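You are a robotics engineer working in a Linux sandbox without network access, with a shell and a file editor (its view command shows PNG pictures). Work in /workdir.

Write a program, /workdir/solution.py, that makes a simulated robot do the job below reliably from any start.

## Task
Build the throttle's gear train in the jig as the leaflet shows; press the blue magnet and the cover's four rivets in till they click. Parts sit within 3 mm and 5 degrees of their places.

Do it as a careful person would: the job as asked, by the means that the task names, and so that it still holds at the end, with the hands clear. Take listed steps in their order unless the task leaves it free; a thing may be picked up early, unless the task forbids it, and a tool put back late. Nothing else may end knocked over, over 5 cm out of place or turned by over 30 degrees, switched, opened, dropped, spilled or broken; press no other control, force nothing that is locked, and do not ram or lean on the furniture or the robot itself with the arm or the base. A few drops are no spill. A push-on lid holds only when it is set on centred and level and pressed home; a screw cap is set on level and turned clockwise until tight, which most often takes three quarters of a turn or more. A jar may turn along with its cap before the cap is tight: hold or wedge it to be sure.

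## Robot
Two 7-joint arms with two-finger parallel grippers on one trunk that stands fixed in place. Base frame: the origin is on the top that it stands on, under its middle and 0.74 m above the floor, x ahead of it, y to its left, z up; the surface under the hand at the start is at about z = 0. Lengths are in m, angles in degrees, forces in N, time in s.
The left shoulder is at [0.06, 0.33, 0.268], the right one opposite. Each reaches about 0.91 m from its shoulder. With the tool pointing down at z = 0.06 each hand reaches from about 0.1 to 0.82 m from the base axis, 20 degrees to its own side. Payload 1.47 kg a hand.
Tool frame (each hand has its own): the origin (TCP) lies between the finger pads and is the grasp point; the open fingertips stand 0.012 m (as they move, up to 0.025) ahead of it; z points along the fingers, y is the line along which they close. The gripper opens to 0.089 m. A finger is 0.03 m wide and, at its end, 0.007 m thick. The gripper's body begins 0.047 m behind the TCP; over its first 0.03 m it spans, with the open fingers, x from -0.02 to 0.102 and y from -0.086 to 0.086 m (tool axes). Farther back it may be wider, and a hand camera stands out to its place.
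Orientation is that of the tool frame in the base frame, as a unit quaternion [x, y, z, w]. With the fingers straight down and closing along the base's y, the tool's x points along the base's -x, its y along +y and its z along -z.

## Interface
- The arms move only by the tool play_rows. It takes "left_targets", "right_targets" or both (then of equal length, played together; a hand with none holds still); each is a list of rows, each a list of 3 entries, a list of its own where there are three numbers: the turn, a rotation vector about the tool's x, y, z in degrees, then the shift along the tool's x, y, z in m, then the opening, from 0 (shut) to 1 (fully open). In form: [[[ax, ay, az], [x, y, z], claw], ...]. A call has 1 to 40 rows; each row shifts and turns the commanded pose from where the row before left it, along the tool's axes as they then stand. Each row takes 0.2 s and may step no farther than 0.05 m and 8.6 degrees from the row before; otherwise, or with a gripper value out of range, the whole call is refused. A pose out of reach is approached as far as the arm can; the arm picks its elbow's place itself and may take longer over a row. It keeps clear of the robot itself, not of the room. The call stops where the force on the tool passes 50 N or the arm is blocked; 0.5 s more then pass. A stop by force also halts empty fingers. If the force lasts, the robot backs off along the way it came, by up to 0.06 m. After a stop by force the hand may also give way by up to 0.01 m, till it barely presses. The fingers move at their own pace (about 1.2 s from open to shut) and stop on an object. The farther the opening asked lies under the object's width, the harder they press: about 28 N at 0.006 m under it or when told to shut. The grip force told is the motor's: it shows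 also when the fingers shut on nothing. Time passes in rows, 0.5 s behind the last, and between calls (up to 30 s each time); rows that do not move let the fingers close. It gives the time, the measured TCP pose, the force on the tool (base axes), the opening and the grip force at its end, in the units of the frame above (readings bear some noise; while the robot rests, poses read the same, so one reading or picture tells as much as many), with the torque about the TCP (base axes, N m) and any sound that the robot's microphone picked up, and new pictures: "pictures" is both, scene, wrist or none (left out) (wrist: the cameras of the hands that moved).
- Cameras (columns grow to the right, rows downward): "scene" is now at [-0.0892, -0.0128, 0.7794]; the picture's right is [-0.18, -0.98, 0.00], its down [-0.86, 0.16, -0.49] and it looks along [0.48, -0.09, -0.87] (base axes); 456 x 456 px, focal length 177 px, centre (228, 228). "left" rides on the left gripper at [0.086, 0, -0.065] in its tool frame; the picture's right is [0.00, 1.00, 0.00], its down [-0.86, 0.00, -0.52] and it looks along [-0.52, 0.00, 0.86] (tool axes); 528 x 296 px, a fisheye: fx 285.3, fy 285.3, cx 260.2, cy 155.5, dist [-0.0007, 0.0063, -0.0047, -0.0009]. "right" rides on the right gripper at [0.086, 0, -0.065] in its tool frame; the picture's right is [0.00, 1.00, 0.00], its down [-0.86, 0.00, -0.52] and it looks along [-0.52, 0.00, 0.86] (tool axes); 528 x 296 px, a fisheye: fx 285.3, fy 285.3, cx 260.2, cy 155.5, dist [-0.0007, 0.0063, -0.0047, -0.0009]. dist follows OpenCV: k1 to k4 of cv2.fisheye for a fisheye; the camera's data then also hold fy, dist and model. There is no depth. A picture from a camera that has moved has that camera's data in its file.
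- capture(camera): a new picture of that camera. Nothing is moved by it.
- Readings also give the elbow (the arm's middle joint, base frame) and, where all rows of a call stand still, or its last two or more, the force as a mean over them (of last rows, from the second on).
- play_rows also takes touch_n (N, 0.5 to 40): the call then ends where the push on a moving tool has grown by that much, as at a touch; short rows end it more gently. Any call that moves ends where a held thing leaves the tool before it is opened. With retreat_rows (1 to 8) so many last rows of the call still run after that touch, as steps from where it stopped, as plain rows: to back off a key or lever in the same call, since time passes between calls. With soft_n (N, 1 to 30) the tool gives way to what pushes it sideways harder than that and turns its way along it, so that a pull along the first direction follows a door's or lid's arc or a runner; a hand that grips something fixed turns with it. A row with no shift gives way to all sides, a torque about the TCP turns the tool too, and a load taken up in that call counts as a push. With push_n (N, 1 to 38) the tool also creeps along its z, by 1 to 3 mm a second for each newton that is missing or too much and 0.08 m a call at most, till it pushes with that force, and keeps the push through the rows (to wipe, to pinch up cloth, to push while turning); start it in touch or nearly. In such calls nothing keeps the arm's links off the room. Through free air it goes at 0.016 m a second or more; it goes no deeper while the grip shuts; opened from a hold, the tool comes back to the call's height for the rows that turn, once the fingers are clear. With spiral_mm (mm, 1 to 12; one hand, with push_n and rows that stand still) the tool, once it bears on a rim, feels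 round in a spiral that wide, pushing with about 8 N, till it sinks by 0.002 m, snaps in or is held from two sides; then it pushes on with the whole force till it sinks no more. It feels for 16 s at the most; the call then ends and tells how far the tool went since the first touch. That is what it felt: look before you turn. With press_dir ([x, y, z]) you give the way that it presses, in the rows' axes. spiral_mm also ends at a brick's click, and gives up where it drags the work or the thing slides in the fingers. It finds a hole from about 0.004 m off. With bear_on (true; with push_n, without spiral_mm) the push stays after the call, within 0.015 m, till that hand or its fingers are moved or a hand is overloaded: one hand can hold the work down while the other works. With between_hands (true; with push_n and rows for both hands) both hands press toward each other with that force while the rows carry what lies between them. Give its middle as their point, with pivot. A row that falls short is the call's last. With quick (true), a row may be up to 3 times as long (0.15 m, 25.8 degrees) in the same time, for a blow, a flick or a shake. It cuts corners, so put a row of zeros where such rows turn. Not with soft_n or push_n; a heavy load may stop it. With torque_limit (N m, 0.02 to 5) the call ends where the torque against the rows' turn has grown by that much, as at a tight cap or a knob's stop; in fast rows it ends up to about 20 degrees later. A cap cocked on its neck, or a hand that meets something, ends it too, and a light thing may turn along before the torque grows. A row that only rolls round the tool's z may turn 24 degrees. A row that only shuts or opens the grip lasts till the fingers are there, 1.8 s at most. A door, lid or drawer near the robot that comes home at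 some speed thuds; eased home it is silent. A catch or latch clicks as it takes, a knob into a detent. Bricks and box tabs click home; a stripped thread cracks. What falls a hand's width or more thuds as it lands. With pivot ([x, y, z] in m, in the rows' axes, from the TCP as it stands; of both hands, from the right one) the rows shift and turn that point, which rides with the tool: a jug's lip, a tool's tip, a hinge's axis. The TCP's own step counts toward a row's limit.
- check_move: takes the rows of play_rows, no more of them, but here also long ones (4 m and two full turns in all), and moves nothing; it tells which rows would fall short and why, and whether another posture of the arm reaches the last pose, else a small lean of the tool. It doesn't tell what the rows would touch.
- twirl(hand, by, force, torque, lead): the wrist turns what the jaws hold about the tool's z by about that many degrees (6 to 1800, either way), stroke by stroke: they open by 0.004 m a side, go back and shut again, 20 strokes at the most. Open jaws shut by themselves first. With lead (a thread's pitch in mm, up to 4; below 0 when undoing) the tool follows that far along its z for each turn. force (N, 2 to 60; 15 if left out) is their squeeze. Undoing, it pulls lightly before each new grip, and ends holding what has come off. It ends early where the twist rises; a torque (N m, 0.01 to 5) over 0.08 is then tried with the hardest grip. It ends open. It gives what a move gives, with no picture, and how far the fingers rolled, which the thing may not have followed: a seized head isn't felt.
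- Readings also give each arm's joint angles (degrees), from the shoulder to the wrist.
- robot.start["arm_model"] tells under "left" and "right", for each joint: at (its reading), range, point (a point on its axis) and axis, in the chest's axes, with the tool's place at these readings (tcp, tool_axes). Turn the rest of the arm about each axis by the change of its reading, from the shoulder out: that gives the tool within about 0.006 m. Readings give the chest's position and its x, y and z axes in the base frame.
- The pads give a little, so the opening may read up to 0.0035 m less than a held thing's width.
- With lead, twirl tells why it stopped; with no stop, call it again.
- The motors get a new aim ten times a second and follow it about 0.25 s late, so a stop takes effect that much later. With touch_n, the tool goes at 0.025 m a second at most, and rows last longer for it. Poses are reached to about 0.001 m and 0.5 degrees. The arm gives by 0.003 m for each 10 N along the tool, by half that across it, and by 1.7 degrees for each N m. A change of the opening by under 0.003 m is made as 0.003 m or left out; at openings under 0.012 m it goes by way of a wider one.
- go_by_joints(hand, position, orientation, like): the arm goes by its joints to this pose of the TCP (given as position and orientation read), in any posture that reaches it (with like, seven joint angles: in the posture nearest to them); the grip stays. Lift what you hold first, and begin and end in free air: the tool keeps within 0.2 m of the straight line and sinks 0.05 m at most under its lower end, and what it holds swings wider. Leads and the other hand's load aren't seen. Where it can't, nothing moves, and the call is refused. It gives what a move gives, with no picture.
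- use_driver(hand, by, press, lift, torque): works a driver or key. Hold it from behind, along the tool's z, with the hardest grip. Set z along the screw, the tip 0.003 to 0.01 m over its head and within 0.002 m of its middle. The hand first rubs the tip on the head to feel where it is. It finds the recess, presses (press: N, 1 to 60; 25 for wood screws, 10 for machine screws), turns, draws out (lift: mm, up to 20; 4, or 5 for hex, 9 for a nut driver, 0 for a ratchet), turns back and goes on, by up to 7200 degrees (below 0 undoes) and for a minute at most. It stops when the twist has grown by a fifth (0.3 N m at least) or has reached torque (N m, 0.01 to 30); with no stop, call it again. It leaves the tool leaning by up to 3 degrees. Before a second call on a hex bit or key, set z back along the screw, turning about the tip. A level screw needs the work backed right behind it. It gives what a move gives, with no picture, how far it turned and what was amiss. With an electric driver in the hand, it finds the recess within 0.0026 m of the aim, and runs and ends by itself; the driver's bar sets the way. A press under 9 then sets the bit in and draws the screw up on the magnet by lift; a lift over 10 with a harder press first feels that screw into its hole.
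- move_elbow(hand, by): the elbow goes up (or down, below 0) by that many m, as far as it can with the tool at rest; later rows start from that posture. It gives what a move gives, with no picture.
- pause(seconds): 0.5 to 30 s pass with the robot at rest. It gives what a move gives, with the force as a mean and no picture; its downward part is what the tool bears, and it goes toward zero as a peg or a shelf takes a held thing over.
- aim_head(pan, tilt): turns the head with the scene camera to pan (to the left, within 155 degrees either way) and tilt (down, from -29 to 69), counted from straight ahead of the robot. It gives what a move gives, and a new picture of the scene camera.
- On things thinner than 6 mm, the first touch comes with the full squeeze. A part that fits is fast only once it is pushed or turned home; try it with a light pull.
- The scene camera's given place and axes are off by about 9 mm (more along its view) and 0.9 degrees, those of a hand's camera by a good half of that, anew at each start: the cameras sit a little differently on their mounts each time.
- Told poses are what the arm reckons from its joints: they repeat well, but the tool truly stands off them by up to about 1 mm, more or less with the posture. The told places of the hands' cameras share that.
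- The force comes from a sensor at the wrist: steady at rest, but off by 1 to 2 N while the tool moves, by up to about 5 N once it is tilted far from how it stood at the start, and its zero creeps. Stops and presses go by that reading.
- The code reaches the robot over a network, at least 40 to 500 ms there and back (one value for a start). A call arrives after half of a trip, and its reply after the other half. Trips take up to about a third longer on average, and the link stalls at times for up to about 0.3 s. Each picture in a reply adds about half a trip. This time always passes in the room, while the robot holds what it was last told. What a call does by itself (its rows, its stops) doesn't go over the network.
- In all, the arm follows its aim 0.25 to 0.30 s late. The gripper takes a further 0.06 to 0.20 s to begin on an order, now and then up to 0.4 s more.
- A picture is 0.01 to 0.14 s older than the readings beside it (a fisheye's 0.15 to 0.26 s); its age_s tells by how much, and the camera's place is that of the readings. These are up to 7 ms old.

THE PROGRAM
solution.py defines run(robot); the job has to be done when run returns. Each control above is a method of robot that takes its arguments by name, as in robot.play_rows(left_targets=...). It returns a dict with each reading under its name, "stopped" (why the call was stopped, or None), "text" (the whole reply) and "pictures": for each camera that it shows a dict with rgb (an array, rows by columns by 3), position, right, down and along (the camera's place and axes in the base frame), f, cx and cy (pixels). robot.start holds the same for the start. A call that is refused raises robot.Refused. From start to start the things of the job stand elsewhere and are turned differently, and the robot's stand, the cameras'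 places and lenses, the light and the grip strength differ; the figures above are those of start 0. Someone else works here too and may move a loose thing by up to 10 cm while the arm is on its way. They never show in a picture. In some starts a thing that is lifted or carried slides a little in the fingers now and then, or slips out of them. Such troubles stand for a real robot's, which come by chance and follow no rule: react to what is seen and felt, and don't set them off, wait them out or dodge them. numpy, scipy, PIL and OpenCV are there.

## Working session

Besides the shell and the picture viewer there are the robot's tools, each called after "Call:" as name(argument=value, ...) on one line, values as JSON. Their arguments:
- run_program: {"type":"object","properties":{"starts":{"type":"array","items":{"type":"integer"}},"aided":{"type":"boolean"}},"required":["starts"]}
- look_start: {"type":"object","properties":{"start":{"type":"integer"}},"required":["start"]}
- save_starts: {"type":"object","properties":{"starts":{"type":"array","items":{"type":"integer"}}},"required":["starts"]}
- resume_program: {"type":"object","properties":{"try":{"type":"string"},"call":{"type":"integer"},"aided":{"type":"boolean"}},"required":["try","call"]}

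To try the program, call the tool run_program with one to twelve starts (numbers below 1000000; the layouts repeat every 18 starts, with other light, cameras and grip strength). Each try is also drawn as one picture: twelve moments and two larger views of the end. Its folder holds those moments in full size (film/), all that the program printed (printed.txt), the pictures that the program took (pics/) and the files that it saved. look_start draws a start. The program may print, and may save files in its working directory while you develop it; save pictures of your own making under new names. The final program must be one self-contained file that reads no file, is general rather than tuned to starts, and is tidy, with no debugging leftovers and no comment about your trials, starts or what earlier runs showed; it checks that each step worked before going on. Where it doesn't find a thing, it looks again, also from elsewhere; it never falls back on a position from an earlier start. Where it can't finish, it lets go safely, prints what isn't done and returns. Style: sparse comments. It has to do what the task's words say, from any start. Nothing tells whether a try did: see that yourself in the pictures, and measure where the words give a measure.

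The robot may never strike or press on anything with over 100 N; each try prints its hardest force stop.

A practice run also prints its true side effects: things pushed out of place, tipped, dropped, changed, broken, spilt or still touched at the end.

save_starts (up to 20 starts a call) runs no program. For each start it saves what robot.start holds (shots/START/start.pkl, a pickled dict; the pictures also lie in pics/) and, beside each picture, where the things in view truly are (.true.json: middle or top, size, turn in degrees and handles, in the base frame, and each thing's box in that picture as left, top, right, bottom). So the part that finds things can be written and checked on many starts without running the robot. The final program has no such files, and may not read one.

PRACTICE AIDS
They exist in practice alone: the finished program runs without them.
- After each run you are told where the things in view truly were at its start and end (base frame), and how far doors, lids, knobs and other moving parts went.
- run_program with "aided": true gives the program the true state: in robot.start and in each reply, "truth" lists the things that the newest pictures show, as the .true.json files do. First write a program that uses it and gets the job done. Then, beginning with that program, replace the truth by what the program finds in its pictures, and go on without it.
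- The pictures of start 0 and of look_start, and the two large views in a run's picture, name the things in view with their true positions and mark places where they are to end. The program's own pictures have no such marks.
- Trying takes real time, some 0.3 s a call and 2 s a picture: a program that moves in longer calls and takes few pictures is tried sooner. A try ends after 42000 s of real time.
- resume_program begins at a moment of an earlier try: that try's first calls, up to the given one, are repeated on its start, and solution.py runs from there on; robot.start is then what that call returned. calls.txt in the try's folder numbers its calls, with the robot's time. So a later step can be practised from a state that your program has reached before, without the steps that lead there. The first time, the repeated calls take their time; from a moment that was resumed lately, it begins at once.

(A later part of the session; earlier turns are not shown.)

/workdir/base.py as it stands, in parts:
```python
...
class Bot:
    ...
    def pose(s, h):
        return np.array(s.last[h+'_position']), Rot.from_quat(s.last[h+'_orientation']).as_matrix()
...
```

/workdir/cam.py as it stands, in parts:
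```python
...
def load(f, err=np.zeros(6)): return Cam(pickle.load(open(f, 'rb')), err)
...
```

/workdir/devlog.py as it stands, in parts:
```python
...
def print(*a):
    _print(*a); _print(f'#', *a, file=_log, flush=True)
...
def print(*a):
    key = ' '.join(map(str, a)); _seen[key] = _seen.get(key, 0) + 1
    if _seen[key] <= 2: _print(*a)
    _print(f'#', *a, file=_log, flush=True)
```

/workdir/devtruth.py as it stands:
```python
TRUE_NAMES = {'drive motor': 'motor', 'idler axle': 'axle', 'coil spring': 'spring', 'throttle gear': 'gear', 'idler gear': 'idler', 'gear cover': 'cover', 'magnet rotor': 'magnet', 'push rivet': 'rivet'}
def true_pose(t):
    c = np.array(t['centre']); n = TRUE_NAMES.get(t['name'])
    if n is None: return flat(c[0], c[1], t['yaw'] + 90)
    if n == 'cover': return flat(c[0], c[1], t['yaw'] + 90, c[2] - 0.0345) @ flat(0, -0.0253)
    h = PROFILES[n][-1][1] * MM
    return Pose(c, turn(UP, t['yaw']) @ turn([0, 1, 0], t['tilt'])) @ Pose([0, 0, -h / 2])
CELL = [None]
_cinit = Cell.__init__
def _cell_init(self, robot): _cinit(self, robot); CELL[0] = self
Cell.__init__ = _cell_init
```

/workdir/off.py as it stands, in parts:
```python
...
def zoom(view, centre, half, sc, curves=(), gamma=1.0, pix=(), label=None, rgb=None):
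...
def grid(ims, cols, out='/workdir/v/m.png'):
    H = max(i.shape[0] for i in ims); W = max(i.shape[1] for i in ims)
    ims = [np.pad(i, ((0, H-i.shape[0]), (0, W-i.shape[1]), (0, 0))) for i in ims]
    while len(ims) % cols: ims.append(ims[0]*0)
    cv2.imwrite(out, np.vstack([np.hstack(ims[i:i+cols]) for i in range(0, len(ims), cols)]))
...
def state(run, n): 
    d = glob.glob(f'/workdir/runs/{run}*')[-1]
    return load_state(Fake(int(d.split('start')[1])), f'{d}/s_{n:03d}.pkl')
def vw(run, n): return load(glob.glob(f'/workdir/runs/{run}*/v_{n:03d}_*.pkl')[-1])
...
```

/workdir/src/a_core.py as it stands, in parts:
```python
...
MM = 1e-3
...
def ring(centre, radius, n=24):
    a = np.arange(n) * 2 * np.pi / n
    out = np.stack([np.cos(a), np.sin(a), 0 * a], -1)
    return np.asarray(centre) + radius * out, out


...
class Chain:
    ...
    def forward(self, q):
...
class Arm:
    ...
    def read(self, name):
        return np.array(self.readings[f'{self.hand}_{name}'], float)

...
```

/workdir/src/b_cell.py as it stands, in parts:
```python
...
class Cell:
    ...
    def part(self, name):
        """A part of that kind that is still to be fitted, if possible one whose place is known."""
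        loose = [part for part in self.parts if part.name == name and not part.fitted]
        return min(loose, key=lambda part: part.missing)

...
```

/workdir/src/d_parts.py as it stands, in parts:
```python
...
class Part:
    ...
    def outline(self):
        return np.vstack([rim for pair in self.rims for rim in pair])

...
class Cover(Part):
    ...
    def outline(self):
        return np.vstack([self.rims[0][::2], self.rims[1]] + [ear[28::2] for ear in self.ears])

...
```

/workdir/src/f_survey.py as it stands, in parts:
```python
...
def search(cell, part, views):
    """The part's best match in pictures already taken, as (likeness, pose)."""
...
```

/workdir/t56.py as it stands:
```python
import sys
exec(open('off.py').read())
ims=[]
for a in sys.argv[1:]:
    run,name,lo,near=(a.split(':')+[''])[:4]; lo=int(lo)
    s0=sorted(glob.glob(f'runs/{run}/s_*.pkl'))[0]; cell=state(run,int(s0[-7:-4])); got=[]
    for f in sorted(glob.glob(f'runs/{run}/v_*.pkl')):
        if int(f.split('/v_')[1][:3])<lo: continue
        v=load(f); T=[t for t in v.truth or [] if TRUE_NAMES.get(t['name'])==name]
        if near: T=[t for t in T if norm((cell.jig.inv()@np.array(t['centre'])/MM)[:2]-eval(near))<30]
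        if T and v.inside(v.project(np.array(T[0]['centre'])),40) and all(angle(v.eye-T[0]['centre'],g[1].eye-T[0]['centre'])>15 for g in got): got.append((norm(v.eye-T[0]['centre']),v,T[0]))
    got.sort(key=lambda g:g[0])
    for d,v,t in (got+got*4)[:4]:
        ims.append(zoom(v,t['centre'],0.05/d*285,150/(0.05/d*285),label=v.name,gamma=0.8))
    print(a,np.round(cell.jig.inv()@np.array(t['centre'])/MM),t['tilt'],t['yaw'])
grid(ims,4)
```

```bash
cd /workdir && python3 - <<'E'
import glob,re,pickle,numpy as np
for d in sorted(glob.glob('runs/0[2-4]*')):
    try: L=open(d+'/log.txt').read().split('\n')
    except: continue
    ss=sorted(glob.glob(d+'/s_*.pkl'))
    if not ss: continue
    j=pickle.load(open(ss[0],'rb'))['jig']; jp,jR=j[1]*1e3,j[2]
    name=None; pick=None; t0=None
    for l in L:
        w=l.split()
        if w[:2]==['#','STATE']: name=w[3]
        if 'grip<take' in l: pick=np.array(eval(re.search(r'p (\[.*?\])',l).group(1))); t0=float(w[1][1:])
        if 'held thing left' in l and w[0].isdigit():
            p=np.array(eval(re.search(r'p (\[.*?\])',l).group(1)))
            print(d[5:],w[0],name,w[5][:28],'jig',np.round((p-jp)@jR),'from pick',np.round(p-pick),round(float(w[1][1:])-t0,1))
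E
```

```text
023_start11 79 axle line<take<fetch<fit_part jig [ 42. 349. 106.] from pick [ 1.  0. 44.] 1.6
023_start8 49 motor swing_to<follow<travel<carry jig [-10. 160. 160.] from pick [-1.  1. 95.] 3.8
031_start24 60 motor line<lift<take<fetch jig [-58. 416. 110.] from pick [ 0. -0. 45.] 2.6
032_start31 91 motor line<lift<take<lay_anew jig [182. 359.  76.] from pick [ 0.  0. 45.] 3.3
032_start31 132 motor swing_to<follow<travel<carry jig [ 15.  70. 203.] from pick [-106. -115.  138.] 5.9
033_start30 141 axle swing_to<follow<travel<carry jig [112. 165.  72.] from pick [ 79. -22.  46.] 5.1
033_start30 159 axle swing_to<follow<travel<carry jig [ 79. 180.  71.] from pick [ 4.  1. 45.] 4.6
033_start30 228 axle swing_to<follow<travel<carry jig [115. 165.  72.] from pick [  7. -20.  45.] 4.9
033_start30 262 axle grip<take<lay_anew<fetch jig [113. 178.  29.] from pick [0. 0. 0.] 0.0
034_start30 150 axle line<lay<lay_anew<fetch jig [106. 149.  52.] from pick [ 92. -59.  25.] 12.7
034_start30 177 axle swing_to<follow<travel<carry jig [ 76. 119. 131.] from pick [-11. -63. 104.] 7.2
037_start54 276 idler line<lift<take<fetch jig [-84. 220.  78.] from pick [-0. -0. 40.] 2.5
037_start54 343 cover line<lift<take<fetch jig [  74. -372.  108.] from pick [-0.  0. 29.] 2.1
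037_start54 358 cover line<lift<take<fetch jig [  75. -372.  119.] from pick [-0. -0. 41.] 2.7
038_start73 135 axle swing_to<follow<travel<carry jig [ 44. 131. 155.] from pick [   4. -218.  100.] 5.8
038_start73 635 cover swing_to<follow<travel<carry jig [  86. -110.  172.] from pick [ 0. 66. 96.] 5.9
038_start74 140 spring swing_to<follow<travel<carry jig [-98.  36. 140.] from pick [  7. -12. 113.] 7.2
042_start1025 252 idler line<lift<take<fetch jig [ 86. 285.  77.] from pick [ 0.  0. 33.] 2.5
042_start1025 363 rivet line<lift<take<lay_anew jig [-130.  -79.   75.] from pick [ 0. -0. 45.] 3.2
042_start1033 525 rivet swing_to<follow<travel<carry jig [107. -75. 209.] from pick [-46.   1. 179.] 8.0
043_start1014 563 motor insert<fit_part<run<<module> jig [  5.  61. 152.] from pick [ -5. -41.  70.] 24.0
043_start1014 641 motor swing_to<follow<travel<look_ jig [396. 707.  62.] from pick [387. 605. -20.] 199.0
043_start1018 151 axle line<lift<take<fetch jig [ 42. 347.  89.] from pick [ 1. -0. 35.] 2.4
043_start1018 374 cover line<press<fit_part<run jig [  1.  27. 153.] from pick [-196.   88.   77.] 35.6
043_start1043 179 axle insert<fit_part<run<<module> jig [ 20.  22. 120.] from pick [-127.   50.   92.] 19.8
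044_start1065 156 gear line<lift<take<fetch jig [ 94. 450.  71.] from pick [ 1.  0. 38.] 2.4
046_start1003 187 gear line<settle<lay<lay_anew jig [119. 183.  59.] from pick [168. -72.   9.] 7.6
046_start1018 187 spring swing_to<follow<travel<carry jig [103. 126. 135.] from pick [ 15. -33. 108.] 6.2
046_start1043 223 gear line<press<fit_part<run jig [ -2.   1. 136.] from pick [ -17. -197.  102.] 36.2
```

```bash
cd /workdir && python3 t56.py 046_start1000:axle:101 046_start1014:idler:305 046_start1050:axle:106; grep -n "DROP cover" -A8 runs/046_start1000/log.txt | cut -c1-200; grep -n "passed its limit\|blocked" runs/046_start1000/log.txt | cut -c1-300
```

```text
046_start1000:axle:101 [ 45. 323.  43.] 0 -46.0
046_start1014:idler:305 [-18.  36. 103.] 118 -178.0
046_start1050:axle:106 [ 68. 280.   3.] 90 0.0
556:# DROP cover [ 35. -23. 237.]
557-# cover: the cover is not between the fingers
558-# aslant [-39. -22.   0.]
559-412 t759.9 c104 r668 l line<lift<recover<fit_part 3 {'touch_n': 10} p [329.6, 330.2, 356.6] F [0.5, -0.1, 0.4] w 24.8 g 0.1  
560-413 t763.0 c104 r670 l line<lift<recover<fit_part 12 {'touch_n': 10} p [290.4, 307.2, 392.5] F [0.5, -0.1, 0.5] w 24.8 g 0.1  
561-414 t764.4 c104 r671 r grip<recover<fit_part<run 1  p [403.7, -128.4, 237.0] F [-0.3, -0.3, 0.2] w 23.1 g 0.2  
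562-415 t767.2 c104 r672 r line<lift<recover<fit_part 10 {'touch_n': 10} p [404.1, -128.4, 281.9] F [-0.7, -0.3, 0.2] w 23.1 g 0.0  
563-# STATE 415 cover
564-416 t769.1 c105 r674 l swing_to<follow<park<travel   p [330.1, 329.9, 346.9] F [0.2, -0.4, 0.3] w 24.8 g 0.0 J[  0 -40   0 132   0  89   0] 
1163:945 t2170.6 c572 r2054 l swing_to<follow<travel<look_at   p [-66.3, 203.2, 621.1] F [-0.6, -1.4, 0.3] w 24.8 g 0.1 J[ 93 -84  26 126 -15  71 -24] the left forearm leant on something, up to 126 N | hardest press of base, trunk or arm so far: 125 N | stopped (left hand): the arm was blocked (fore
1165:# looking: stopped (left hand): the arm was blocked (forearm on something outside)
1710:1424 t3493.4 c1042 r3334 l swing_to<follow<travel<look_at   p [274.1, 441.7, 495.8] F [-3.7, -2.3, 1.0] w 17.2 g 0.0 J[ -38  -26   -3   96   14  122 -102] hardest press of base, trunk or arm so far: 125 N | stopped (left hand): the force on the tool passed its limit at 50 N (the readings are fr
1712:# looking: stopped (left hand): the force on the tool passed its limit at 50 N (the readings are from after the stop)
```

View /workdir/v/m.png

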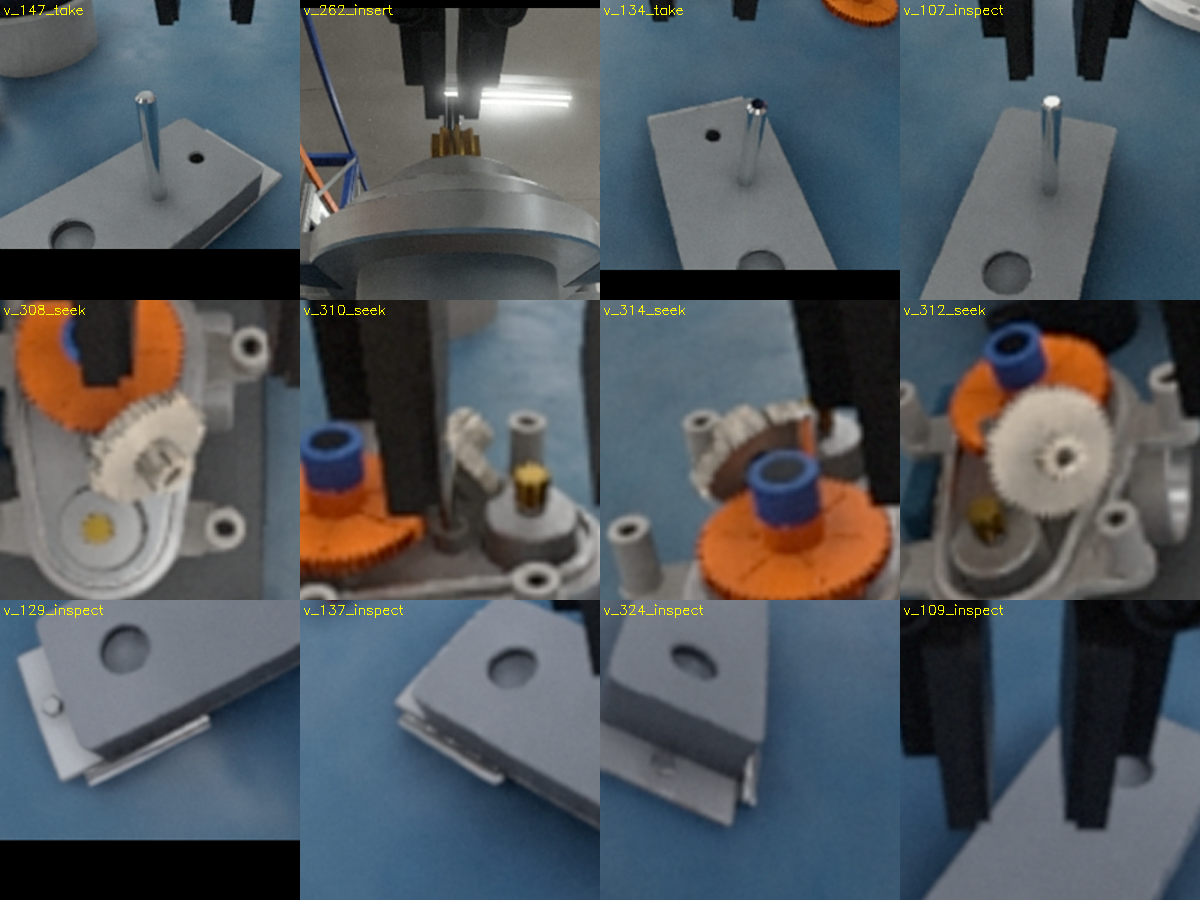

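```bash
cd /workdir && sed -n 1150,1168p runs/046_start1000/log.txt | cut -c1-420; sed -n 1703,1712p runs/046_start1000/log.txt | cut -c1-220; grep -l "leant on\|hardest press of base" runs/*/log.txt
```

```text
933 t2143.1 c567 r2032 r swing_to<follow<travel<look_at   p [391.0, 81.8, 262.1] F [-0.3, -0.8, 0.1] w 23.1 g 0.0 J[ 51  10   0 100   1  70 -39] 
934 t2143.1 c567 r2033 r look<look<look_at<seek   p [391.0, 81.8, 262.1] F [-0.3, -0.8, 0.1] w 23.1 g None  taken
935 t2146.7 c567 r2035 r swing_to<follow<travel<look_at   p [329.9, -341.5, 262.2] F [0.0, -0.6, -0.4] w 23.1 g 0.1 J[ -5 -43   3 147   1  75  56] 
936 t2146.7 c567 r2036 r look<look<look_at<seek   p [329.9, -341.5, 262.2] F [0.0, -0.6, -0.4] w 23.1 g None  taken
937 t2149.7 c568 r2038 r swing_to<follow<travel<look_at   p [656.0, -369.4, 262.4] F [-0.2, -0.6, -0.8] w 23.1 g 0.1 J[-3 24 -1 79  0 76 56] 
938 t2149.7 c568 r2038 r look<look<look_at<seek   p [656.0, -369.4, 262.4] F [-0.2, -0.6, -0.8] w 23.1 g None  taken
939 t2152.2 c568 r2040 r swing_to<follow<travel<look_at   p [468.1, -531.9, 263.0] F [-0.1, -0.5, -0.4] w 23.1 g 0.1 J[-22  -4  -3 116  -1  68  65] 
940 t2152.2 c568 r2041 r look<look<look_at<seek   p [468.1, -531.9, 263.0] F [-0.1, -0.5, -0.4] w 23.1 g None  taken
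941 t2155.3 c569 r2043 r swing_to<follow<park<travel   p [194.3, -563.8, 347.9] F [-0.2, -0.6, -0.6] w 23.1 g 0.0 J[-58 -41  -1 132  -1  89   1] 
942 t2163.5 c572 r2050 l swing_to<follow<travel<look_at   p [187.6, 150.6, 500.7] F [-0.7, -1.3, 0.7] w 24.8 g 0.1 J[  -4  -46   15  105 -152  -87  128] 
# OTHER POSTURE [ 33. -69.   9. 129.   9.  84. -28.] [  -4.  -46.   15.  105. -152.  -87.  128.]
943 t2165.4 c572 r2051 l swing_to<follow<travel<look_at   p [77.2, -23.5, 687.3] F [-0.5, -1.7, 0.2] w 24.8 g 0.0 J[  12  -59   16  110 -109  -47   82] 
944 t2167.5 c572 r2052 l swing_to<follow<travel<look_at   p [-36.0, 85.9, 862.9] F [-0.2, -1.8, 0.2] w 24.8 g 0.1 J[ 31 -72  16 115 -67  -3  36] 
945 t2170.6 c572 r2054 l swing_to<follow<travel<look_at   p [-66.3, 203.2, 621.1] F [-0.6, -1.4, 0.3] w 24.8 g 0.1 J[ 93 -84  26 126 -15  71 -24] the left forearm leant on something, up to 126 N | hardest press of base, trunk or arm so far: 125 N | stopped (left hand): the arm was blocked (forearm on something outside); the commanded pose is now the measured one
# OTHER POSTURE [ 66. -98.  17. 126.  17.  79. -56.] [ 93. -84.  26. 126. -15.  71. -24.]
# looking: stopped (left hand): the arm was blocked (forearm on something outside)
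946 t2173.1 c572 r2055 l swing_to<follow<travel<look_at   p [0.4, 150.1, 280.7] F [-0.8, -0.7, 0.8] w 24.8 g 0.0 J[  33  -84   22  154   39  112 -101] the left forearm leant on something, up to 6 N | hardest press of base, trunk or arm so far: 125 N
947 t2173.1 c572 r2056 l look<look<look_at<seek   p [0.4, 150.1, 280.7] F [-0.8, -0.7, 0.8] w 24.8 g None  taken
948 t2177.3 c573 r2059 l swing_to<follow<park<travel   p [330.1, 330.3, 347.4] F [-1.2, -1.0, 1.0] w 24.8 g 0.2 J[  0 -40   0 132   0  89   0] hardest press of base, trunk or arm so far: 125 N
# aslant [-39. -22.   0.]
1420 t3482.3 c1041 r3327 l line<lift<recover<fit_part 3 {'touch_n': 10} p [329.3, 329.6, 357.2] F [-2.1, -0.3, 0.4] w 24.8 g 0.1  hardest press of base, trunk or arm so far: 125 N
1421 t3485.4 c1041 r3329 l line<lift<recover<fit_part 12 {'touch_n': 10} p [291.2, 306.9, 391.9] F [-1.9, 0.0, 0.5] w 24.8 g 0.0  hardest press of base, trunk or arm so far: 125 N
# STATE 1421 cover
1422 t3488.1 c1042 r3331 r swing_to<follow<park<travel   p [195.4, -563.3, 347.5] F [-0.1, -0.3, -1.0] w 23.1 g 0.0 J[-58 -41  -1 132  -1  88   1] hardest press of base, trunk or arm so far: 125 N
1423 t3491.4 c1042 r3333 l swing_to<follow<travel<look_at   p [139.7, 261.2, 505.3] F [-1.9, -0.2, 0.3] w 24.8 g 0.0 J[ -87  -62   -3  110   31  153 -100] hardest press of base, trunk or arm so far: 125 N
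# OTHER POSTURE [  4. -72.  -6. 120.  20. 113. -25.] [ -87.  -62.   -3.  110.   31.  153. -100.]
1424 t3493.4 c1042 r3334 l swing_to<follow<travel<look_at   p [274.1, 441.7, 495.8] F [-3.7, -2.3, 1.0] w 17.2 g 0.0 J[ -38  -26   -3   96   14  122 -102] hardest press of base, trunk or arm so far: 125 N | stopped (left
# OTHER POSTURE [ -24.  -15.   -2.   92.    9.  111. -102.] [ -38.  -26.   -3.   96.   14.  122. -102.]
# looking: stopped (left hand): the force on the tool passed its limit at 50 N (the readings are from after the stop)
runs/008_start10/log.txt
runs/046_start1000/log.txt
```

View /workdir/runs/046_start1000/film.png

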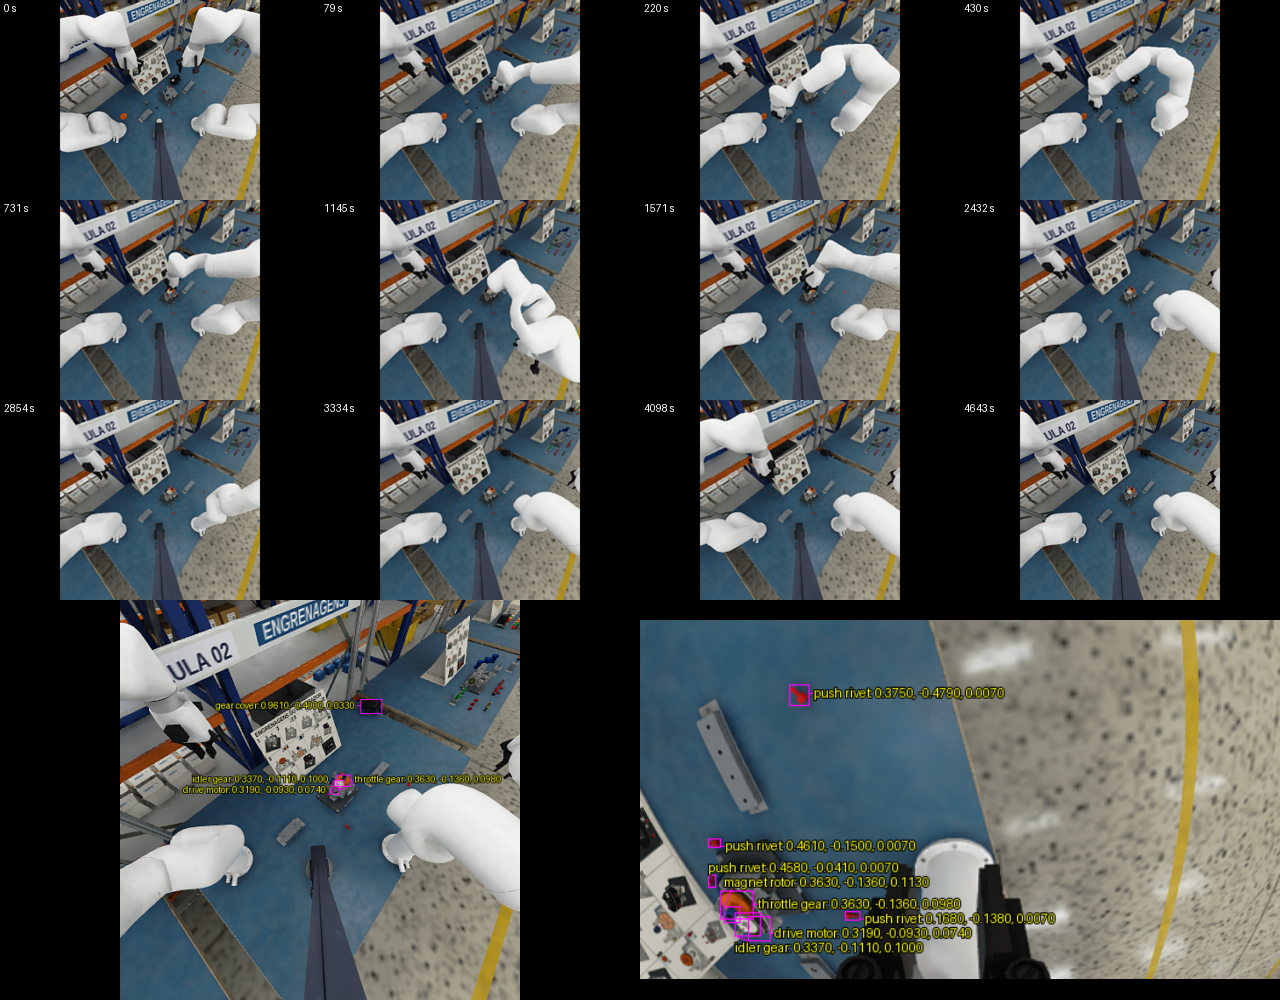

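```bash
cd /workdir && grep -H "OTHER POSTURE" runs/0[2-4]*/log.txt | cut -c6-170 | head -50; echo; grep -c REFUSED runs/0[34]*/log.txt | grep -v ":0" | cut -c6-; python3 - <<'E'
import glob,re,numpy as np
Q={'l':[],'r':[]}
for d in sorted(x for p in ('037','038','042','044') for x in glob.glob(f'runs/{p}*')):
    for l in open(d+'/log.txt'):
        m=re.search(r' J\[(.*?)\]',l)
        if m: Q[l.split()[4]].append([int(x) for x in m.group(1).split()])
for h,q in Q.items():
    q=np.array(q); print(h,len(q)); print(np.percentile(q,[0,0.3,1,5,50,95,99,99.7,100],axis=0).round())
E
```

```text
025_start0/log.txt:# OTHER POSTURE [ 46. -33.  45. 172. -95.  61. -28.] [ 43.   5.  -7. 135.  -2.  74.  -5.]
030_start36/log.txt:# OTHER POSTURE [  49.    2.    0.  125.   -0.   53. -135.] [  38.    2.   11.  124.   -0.   54. -134.]
030_start36/log.txt:# OTHER POSTURE [ 49.   2.   0. 125.  -0.  53. -45.] [ 39.   2.  10. 124.  -0.  54. -44.]
030_start36/log.txt:# OTHER POSTURE [ 49.   2.   0. 125.  -0.  53.  45.] [ 40.   2.  10. 124.  -0.  54.  46.]
030_start36/log.txt:# OTHER POSTURE [ 49.   2.   0. 125.  -0.  53. 135.] [ 40.   2.   9. 124.  -0.  53. 135.]
030_start36/log.txt:# OTHER POSTURE [ 45.  -5.   0. 132.   0.  52. 135.] [ 34.  -5.  11. 132.   1.  52. 134.]
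030_start36/log.txt:# OTHER POSTURE [ 49.  -4.   0. 118.   0.  66. -11.] [ 40.  -4.   9. 118.   1.  66. -12.]
030_start36/log.txt:# OTHER POSTURE [ 49.   2.   0. 127.  -0.  51. -11.] [ 39.   2.   9. 127.  -0.  51. -11.]
030_start36/log.txt:# OTHER POSTURE [ 49.   1.   0. 126.  -0.  53. -11.] [ 39.   0.  10. 126.  -0.  53. -11.]
030_start36/log.txt:# OTHER POSTURE [ 49.  -1.   0. 122.  -0.  59. -41.] [ 33.  -1.  16. 122.   0.  59. -41.]
030_start36/log.txt:# OTHER POSTURE [ 37.   2.  45. 119. -46. 101. -44.] [ 48.   1.  33. 120. -46. 101. -45.]
030_start38/log.txt:# OTHER POSTURE [  53.   -3.    3.  130.    0.   53. -135.] [  43.   -3.   12.  130.    1.   52. -136.]
030_start38/log.txt:# OTHER POSTURE [ 53.  -3.   3. 130.   0.  53. -45.] [ 40.  -3.  16. 130.   1.  52. -45.]
030_start38/log.txt:# OTHER POSTURE [ 53.  -3.   3. 130.   0.  53.  45.] [ 37.  -3.  19. 130.   1.  52.  44.]
030_start40/log.txt:# OTHER POSTURE [ 10.  -3.   0. 148.  14.  30. 118.] [ 18.  -3.  -8. 148.  13.  30. 118.]
030_start40/log.txt:# OTHER POSTURE [ 49.  -2.  -0. 120.  12.  58. -78.] [ 38.  -1.  11. 120.  12.  59. -78.]
030_start40/log.txt:# OTHER POSTURE [ 56.   1.   0. 123.  -3.  59. -33.] [ 40.   1.  16. 123.  -3.  60. -32.]
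030_start40/log.txt:# OTHER POSTURE [ -8.  -5.  -0. 115.   5.  71.  33.] [ -0.  -4.  -8. 115.   5.  71.  34.]
030_start44/log.txt:# OTHER POSTURE [  45.    1.    0.  115.   31.   75. -116.] [  36.    1.    9.  115.   31.   75. -116.]
030_start44/log.txt:# OTHER POSTURE [ 19.   2.  45. 125.  -2.  53. 135.] [ 28.   2.  36. 125.  -2.  53. 134.]
032_start31/log.txt:# OTHER POSTURE [ 46.   7.   0. 106.  34.  62. -89.] [ 38.   7.   9. 106.  33.  62. -88.]
032_start32/log.txt:# OTHER POSTURE [159. -57. -37. 152. -66. 132. 123.] [151. -52. -33. 153. -64. 125. 120.]
034_start30/log.txt:# OTHER POSTURE [ 20.   4.  -0. 113.  55. 116.  49.] [ 58.  14.  -2. 115.  -5.  58. -30.]
036_start51/log.txt:# OTHER POSTURE [ 42.   6.   0. 111.  35.  61. -95.] [ 32.   6.  10. 111.  34.  60. -95.]
038_start73/log.txt:# OTHER POSTURE [ 45. -24.   0. 128.   0.  76. -44.] [  20.  -19.   -0.  146.   -0.   52. -113.]
042_start1033/log.txt:# OTHER POSTURE [ 71. -26.   0. 162. -85.  18. -76.] [ 61.   6.   5. 122. -56.  44.   5.]
043_start1014/log.txt:# OTHER POSTURE [ -60.   48.  -22.   76.   81.   72. -101.] [ -40.   63.   -8.   66.   84.   75. -118.]
043_start1014/log.txt:# OTHER POSTURE [ -35.   52.  -19.   74.   75.   52. -112.] [-15.  46.  -9.  90.  45.  16. -75.]
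043_start1014/log.txt:# OTHER POSTURE [ -35.   52.  -19.   74.   75.   52. -112.] [-15.  46. -10.  88.  53.  25. -88.]
043_start1014/log.txt:# OTHER POSTURE [ -20.   75.    0.   51.   84.   74. -124.] [ -30.   61.   -9.   65.   77.   59. -116.]
043_start1014/log.txt:# OTHER POSTURE [ -20.   75.   -0.   51.   84.   74. -124.] [ -32.   62.   -6.   66.   83.   62. -124.]
043_start1014/log.txt:# OTHER POSTURE [ -20.   75.    0.   51.   84.   74. -124.] [ -32.   64.   -7.   62.   78.   62. -121.]
043_start1014/log.txt:# OTHER POSTURE [ -20.   75.    0.   51.   84.   74. -124.] [ -34.   64.   -3.   63.   80.   61. -124.]
043_start1014/log.txt:# OTHER POSTURE [ -20.   75.   -0.   51.   84.   74. -124.] [ -33.   68.   -3.   57.   79.   64. -122.]
043_start1014/log.txt:# OTHER POSTURE [ -4. -17.  -4. 167. -21. -20.  -1.] [ -33.   67.   -3.   58.   76.   62. -118.]
043_start1014/log.txt:# OTHER POSTURE [ -4. -17.  -4. 167. -21. -20.  -1.] [ -35.   65.    1.   62.   73.   58. -118.]
043_start1014/log.txt:# OTHER POSTURE [ -4. -17.  -4. 167. -21. -20.  -1.] [ -36.   63.    4.   65.   72.   55. -118.]
043_start1014/log.txt:# OTHER POSTURE [ -4. -17.  -4. 167. -21. -20.  -1.] [ -35.   62.    4.   66.   72.   52. -116.]
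043_start1014/log.txt:# OTHER POSTURE [ -4. -17.  -4. 167. -21. -20.  -1.] [ -35.   61.    4.   67.   71.   51. -116.]
043_start1014/log.txt:# OTHER POSTURE [ -4. -17.  -4. 167. -21. -20.  -1.] [ -35.   61.    4.   68.   71.   50. -115.]
043_start1014/log.txt:# OTHER POSTURE [ -4. -17.  -4. 167. -21. -20.  -1.] [ -35.   60.    4.   70.   71.   48. -115.]
043_start1014/log.txt:# OTHER POSTURE [ -4. -17.  -4. 167. -21. -20.  -1.] [ -31.   51.    3.   80.   59.   39. -100.]
043_start1014/log.txt:# OTHER POSTURE [-24.  57.  -1.  91.   9. -24.  -5.] [ 10.  65. -48.  95. -17. -16.  62.]
043_start1014/log.txt:# OTHER POSTURE [-25.  57.  -0.  91.  10. -24.  -6.] [ -6.  56. -26.  97.  -0. -25.  24.]
043_start1014/log.txt:# OTHER POSTURE [-29.  58.   2.  63.  23.  33. -45.] [-32.  55.   6.  89.   3. -14.  -9.]
043_start1014/log.txt:# OTHER POSTURE [ -39.   73.    0.   44.   65.   59. -104.] [-38.  67.   3.  54.  58.  47. -96.]
043_start1014/log.txt:# OTHER POSTURE [-22.  54.  -1.  74.   5.  29.  -0.] [-26.  51.  -4.  75.  38.  24. -40.]
043_start1014/log.txt:# OTHER POSTURE [-15.  57.  -1.  70. -81.  36. 108.] [-27.  52.   3.  73. -18.  31.  32.]
043_start1014/log.txt:# OTHER POSTURE [-15.  57.  -1.  70. -81.  36. 108.] [-29.  52.   8.  70. -37.  38.  60.]
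043_start1014/log.txt:# OTHER POSTURE [-29.  52.   2.  69.  24.  33. -45.] [-38.  50.   9.  78.  38.  28. -68.]

030_start47/log.txt:3
031_start19/log.txt:1
031_start21/log.txt:1
031_start23/log.txt:2
031_start24/log.txt:1
031_start44/log.txt:3
032_start35/log.txt:33
036_start46/log.txt:1
036_start48/log.txt:1
036_start49/log.txt:1
036_start52/log.txt:1
036_start53/log.txt:3
037_start54/log.txt:1
037_start57/log.txt:1
037_start62/log.txt:1
037_start71/log.txt:3
038_start73/log.txt:5
038_start77/log.txt:1
038_start78/log.txt:1
042_start1016/log.txt:3
042_start1025/log.txt:3
042_start1027/log.txt:1
043_start1000/log.txt:3
043_start1014/log.txt:3
043_start1018/log.txt:4
043_start1043/log.txt:3
043_start1050/log.txt:3
044_start1061/log.txt:3
044_start1063/log.txt:1
046_start1000/log.txt:26
046_start1014/log.txt:3
046_start1043/log.txt:3
046_start1050/log.txt:3
l 2059
[[-139.  -90.  -46.   25. -121.  -46. -164.]
 [-134.  -85.  -45.   48.  -67.   11. -159.]
 [ -97.  -77.  -24.   57.  -59.   25. -147.]
 [ -58.  -45.   -3.   78.  -30.   34. -128.]
 [  34.  -11.    1.  135.    0.   56.   -4.]
 [  56.   43.   45.  165.   40.   92.  116.]
 [  67.   57.   46.  168.   58.  112.  135.]
 [  72.   65.   48.  170.   72.  123.  143.]
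 [  85.   69.   51.  171.   98.  134.  155.]]
r 1692
[[-116.  -84.  -46.   36. -146.  -48. -166.]
 [-106.  -82.  -45.   45. -103.  -10. -145.]
 [ -85.  -73.  -28.   50.  -62.   25. -138.]
 [ -58.  -51.   -2.   77.  -34.   34. -131.]
 [  24.   -6.    2.  131.    0.   60.  -30.]
 [  53.   46.   46.  160.   37.   95.  103.]
 [  61.   60.   48.  167.   50.  108.  138.]
 [  73.   65.   50.  168.   58.  126.  150.]
 [  79.   68.   54.  169.   70.  130.  156.]]
```

```bash
cd /workdir && cat > t63.py <<'E'
from off import *
import re
cell=state('046_start1000',415); ch=cell.arms['left'].chain
for f in ['046_start1000']+[d.split('/')[1] for p in ('037','038','042','044') for d in sorted(glob.glob(f'runs/{p}*'))]:
    last={}; seen=set()
    for l in open(f'runs/{f}/log.txt'):
        m=re.search(r' J\[(.*?)\]',l)
        if m: last[l.split()[4]]=m.group(1); h=l.split()[4]; n=l.split()[0]
        if l.startswith('REFUSED'):
            q=np.array(eval(l[l.index('['):])); key=tuple(np.round(q))
            if key in seen: continue
            seen.add(key)
            p,R,pts,ax=ch.forward(q)
            print(f,n,h,last[h],'->',np.round(q).astype(int),'tool',np.round((p[0]-ch.shoulder)/MM),'elbow',np.round((pts[0,3]-ch.shoulder)/MM), l[20:50])
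E
python3 t63.py
```

```text
046_start1000 640 r -58 -40  -1 132  -1  89   1 -> [ 52 -73  31 167  33 100 -85] tool [ -48. -136.  -97.] elbow [-187.  194.  126.]  a move was refused: it found 
046_start1000 713 r -58 -40  -1 132  -1  89   1 -> [ 55 -76  23 151  36 124 -28] tool [-130.  -96.   11.] elbow [-171.  212.  120.]  a move was refused: it found 
046_start1000 864 l   61  -48   15  117 -158  -85  112 -> [  60  -53   21  125 -110  -41   66] tool [-209. -342.  289.] elbow [-117.  168.  217.]  a move was refused: it found 
046_start1000 865 l   60  -50   18  121 -134  -63   89 -> [  60  -51   19  123 -122  -52   78] tool [-193. -313.  244.] elbow [-113.  164.  221.]  a move was refused: it found 
046_start1000 1370 l  109  -47   23  129  132  -88 -175 -> [  84  -57   30  138   84    3 -123] tool [-165. -354.  349.] elbow [-50. 217. 198.]  a move was refused: it found 
046_start1000 1372 l   91  -54   28  136   94  -21 -134 -> [  94  -74   36  142   76  -38 -151] tool [-116. -141.  464.] elbow [-12. 272. 120.]  a move was refused: it found 
046_start1000 1407 r -58 -41  -1 132  -1  89   1 -> [  4 -72  -6 120  20 113 -25] tool [ 80. -68. 238.] elbow [-262.   23.  140.]  a move was refused: it found 
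046_start1000 1455 r -58 -40  -1 132  -1  89   1 -> [ 54 -75  29 138  22 129 -73] tool [-107.  -76.   56.] elbow [-179.  206.  119.]  a move was refused: it found 
046_start1000 1534 l  38 -52  14 143  16 103 -33 -> [ 75 -65  29 155  33 117 -66] tool [-137.  -59.  -32.] elbow [-89. 231. 166.]  a move was refused: it found 
046_start1000 1753 r -58 -40  -1 132  -1  89   1 -> [ 61 -79   4 133  43  82 -56] tool [ -89. -210.  287.] elbow [-138.  242.  105.]  a move was refused: it found 
046_start1000 1829 l  32 -52  10 133  16 120 -31 -> [ 63 -64  20 134  32 151 -62] tool [-151.    8.  120.] elbow [-127.  206.  173.]  a move was refused: it found 
037_start54 228 r   37   49   43   98 -112   76  134 -> [ 23  19  46 132 -55  24 -72] tool [ 187. -475. -187.] elbow [107. -85. 265.]  a move was refused: it found 
037_start57 382 l  64  43  -1  95 -51  83 142 -> [ 30 -27  45 154 -17  45 -82] tool [ 179. -289. -116.] elbow [-104.   17.  278.]  a move was refused: it found 
037_start62 384 r  54   5  -3 141 -45  45 128 -> [  77  -38    1  147 -146   52  -42] tool [ 174. -425.  273.] elbow [-33. 133. 264.]  a move was refused: it found 
037_start71 36 r  26  12  42 116  -9  56 134 -> [ 40  29  45  93 -22  67  61] tool [ 142. -560.  -78.] elbow [ 112. -141.  237.]  a move was refused: it found 
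038_start73 249 l -58 -40  -1 132  -1  89   1 -> [-18 -87  27 155  27 109  83] tool [ 109. -102.   -5.] elbow [-268. -112.   63.]  a move was refused: it found 
038_start73 760 l  -23   33   46  120   29   48 -122 -> [ 31  20   0 106  39  82  45] tool [ 314. -358.  -97.] elbow [129. -77. 257.]  a move was refused: it found 
038_start73 856 r  20  40 -46 117   1  90 149 -> [ 26 -27  44 137 -13  67 -79] tool [ 189. -300.  -26.] elbow [-105.   10.  278.]  a move was refused: it found 
038_start77 421 r  -5  16   1 138 -96 -41  38 -> [ 14   7  23 131 -69  18  -9] tool [ 439. -326. -107.] elbow [ 77. -40. 285.]  a move was refused: it found 
038_start78 197 l  -6  20   0 151 -98 -46  12 -> [ 11   9   0 140 -24  10 -54] tool [ 484. -104. -181.] elbow [ 97. -18. 281.]  a move was refused: it found 
042_start1016 34 r  45   1  20 126   0  53 135 -> [ 34  22  45 103 -17  63  65] tool [ 152. -523.  -78.] elbow [  96. -111.  259.]  a move was refused: it found 
042_start1025 35 r  28  13  41 115 -10  56 134 -> [ 41  30  45  92 -23  68  61] tool [ 138. -566.  -78.] elbow [ 113. -146.  234.]  a move was refused: it found 
042_start1025 37 r  34  22  44 103 -17  62  98 -> [ 37  26  44  97 -20  65  79] tool [ 152. -543.  -81.] elbow [ 107. -128.  247.]  a move was refused: it found 
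042_start1027 521 r  20  40 -46 117   1  90 149 -> [ 26 -27  44 137 -12  67 -79] tool [ 190. -299.  -26.] elbow [-106.   10.  278.]  a move was refused: it found 
044_start1061 34 r  25  12  44 116 -10  56 135 -> [ 40  29  45  93 -22  67  61] tool [ 136. -561.  -78.] elbow [ 110. -142.  237.]  a move was refused: it found 
044_start1061 36 r  33  20  44 105 -16  61  98 -> [ 37  25  45  99 -19  64  79] tool [ 150. -538.  -80.] elbow [ 104. -123.  250.]  a move was refused: it found 
044_start1063 516 r  20  40 -46 117   1  89 149 -> [ 26 -27  44 137 -13  67 -79] tool [ 189. -299.  -27.] elbow [-105.   10.  278.]  a move was refused: it found 
```

```bash
cd /workdir && cat > t64.py <<'E'
from off import *
import re
cell=state('046_start1000',415); ch=cell.arms['left'].chain; print(ch.limits.T)
rows=set()
for f in [d.split('/')[1] for p in ('036','037','038','042','044','046') for d in sorted(glob.glob(f'runs/{p}*'))]:
    for l in open(f'runs/{f}/log.txt'):
        m=re.search(r' J\[(.*?)\]',l)
        if m:
            q=np.array([int(x) for x in m.group(1).split()]); h=l.split()[4]
            if q[1]<-58 and f!='046_start1000':
                p,R,pts,ax=ch.forward(q*[1,1,1,1,1,1,1.]); rows.add((q[3],q[1],q[0],q[2],q[5],int(round((p[0]-ch.shoulder)[0]/MM)),int(round((p[0]-ch.shoulder)[2]/MM)),h,f))
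rows=sorted(rows); print(len(rows))
for r in rows[:25]+rows[25::8]: print(*r)
E
python3 t64.py
```

```text
[[-175. -116. -175.   -3. -175.  -95. -175.]
 [ 175.  118.  175.  181.  175.  178.  175.]]
144
122 -64 41 26 117 -22 150 r 046_start1050
129 -68 -106 -27 126 -148 100 r 038_start73
129 -68 -105 -27 126 -148 100 r 038_start73
136 -70 47 29 110 -30 79 r 046_start1050
139 -59 -95 -16 104 -128 68 l 046_start1050
139 -59 30 36 106 26 29 l 037_start71
140 -59 30 36 106 24 22 l 036_start53
141 -65 1 -38 106 123 45 r 044_start1063
141 -65 1 -38 107 118 45 r 038_start73
141 -65 1 -38 107 118 45 r 042_start1027
141 -63 -97 -13 106 -124 68 l 038_start73
141 -63 -97 -13 106 -124 68 l 042_start1027
141 -63 -97 -13 106 -124 68 l 044_start1063
142 -63 -99 -13 105 -128 63 l 042_start1027
142 -63 -97 -14 106 -124 60 l 038_start73
142 -63 -97 -14 106 -124 60 l 044_start1063
142 -63 -97 -13 106 -123 62 l 038_start73
142 -62 -101 -12 105 -126 62 l 038_start73
142 -62 -100 -13 105 -126 60 l 038_start73
142 -62 -100 -12 105 -124 62 l 038_start73
142 -62 -1 14 98 164 66 r 044_start1063
142 -62 -1 15 98 163 65 r 038_start73
142 -62 0 15 98 162 65 r 042_start1027
143 -72 50 31 106 -25 41 r 046_start1050
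143 -64 -37 12 99 178 66 r 038_start73
143 -60 -19 41 106 141 12 l 046_start1018
149 -68 29 35 95 12 -9 r 038_start73
151 -85 -138 -24 123 -110 9 l 038_start73
153 -80 55 29 104 -73 -5 l 046_start1050
154 -64 37 1 86 79 45 l 037_start71
155 -78 -116 -36 112 -146 -42 r 038_start73
156 -84 -17 4 92 162 46 l 037_start57
156 -66 -23 0 90 158 -2 l 046_start1050
156 -63 23 0 87 172 -8 l 046_start1050
157 -89 30 26 93 57 17 l 046_start1050
157 -63 36 -1 69 157 41 r 044_start1062
160 -64 0 0 53 301 44 l 044_start1064
160 -62 26 3 52 264 37 l 044_start1061
162 -72 -15 4 61 255 41 l 044_start1061
163 -73 -10 -3 80 211 14 r 038_start73
```

```bash
cd /workdir && python3 - <<'E'
from off import *
cell=state('046_start1014',sorted(int(f[-7:-4]) for f in glob.glob('runs/046_start1014/s_*.pkl') if int(f[-7:-4])>=345)[0])
p=cell.part('idler'); print(p.pose.p/MM, cell.arms['left'].chain.shoulder/MM)
ims=[]
for n in (328,330,335,337,343,345):
    try: v=vw('046_start1014',n)
    except IndexError: continue
    sh=cell.arms['left'].chain.shoulder*[1,1,0]
    ims.append(zoom(v,p.pose.p,130,1.5,curves=[p.pose@p.outline(),ring(sh,0.064,40)[0],ring(sh,0.085,40)[0]],label=v.name))
grid(ims,3)
E
```

```text
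[ 38.71 296.87   0.  ] [ 59.97 330.02 267.9 ]
```

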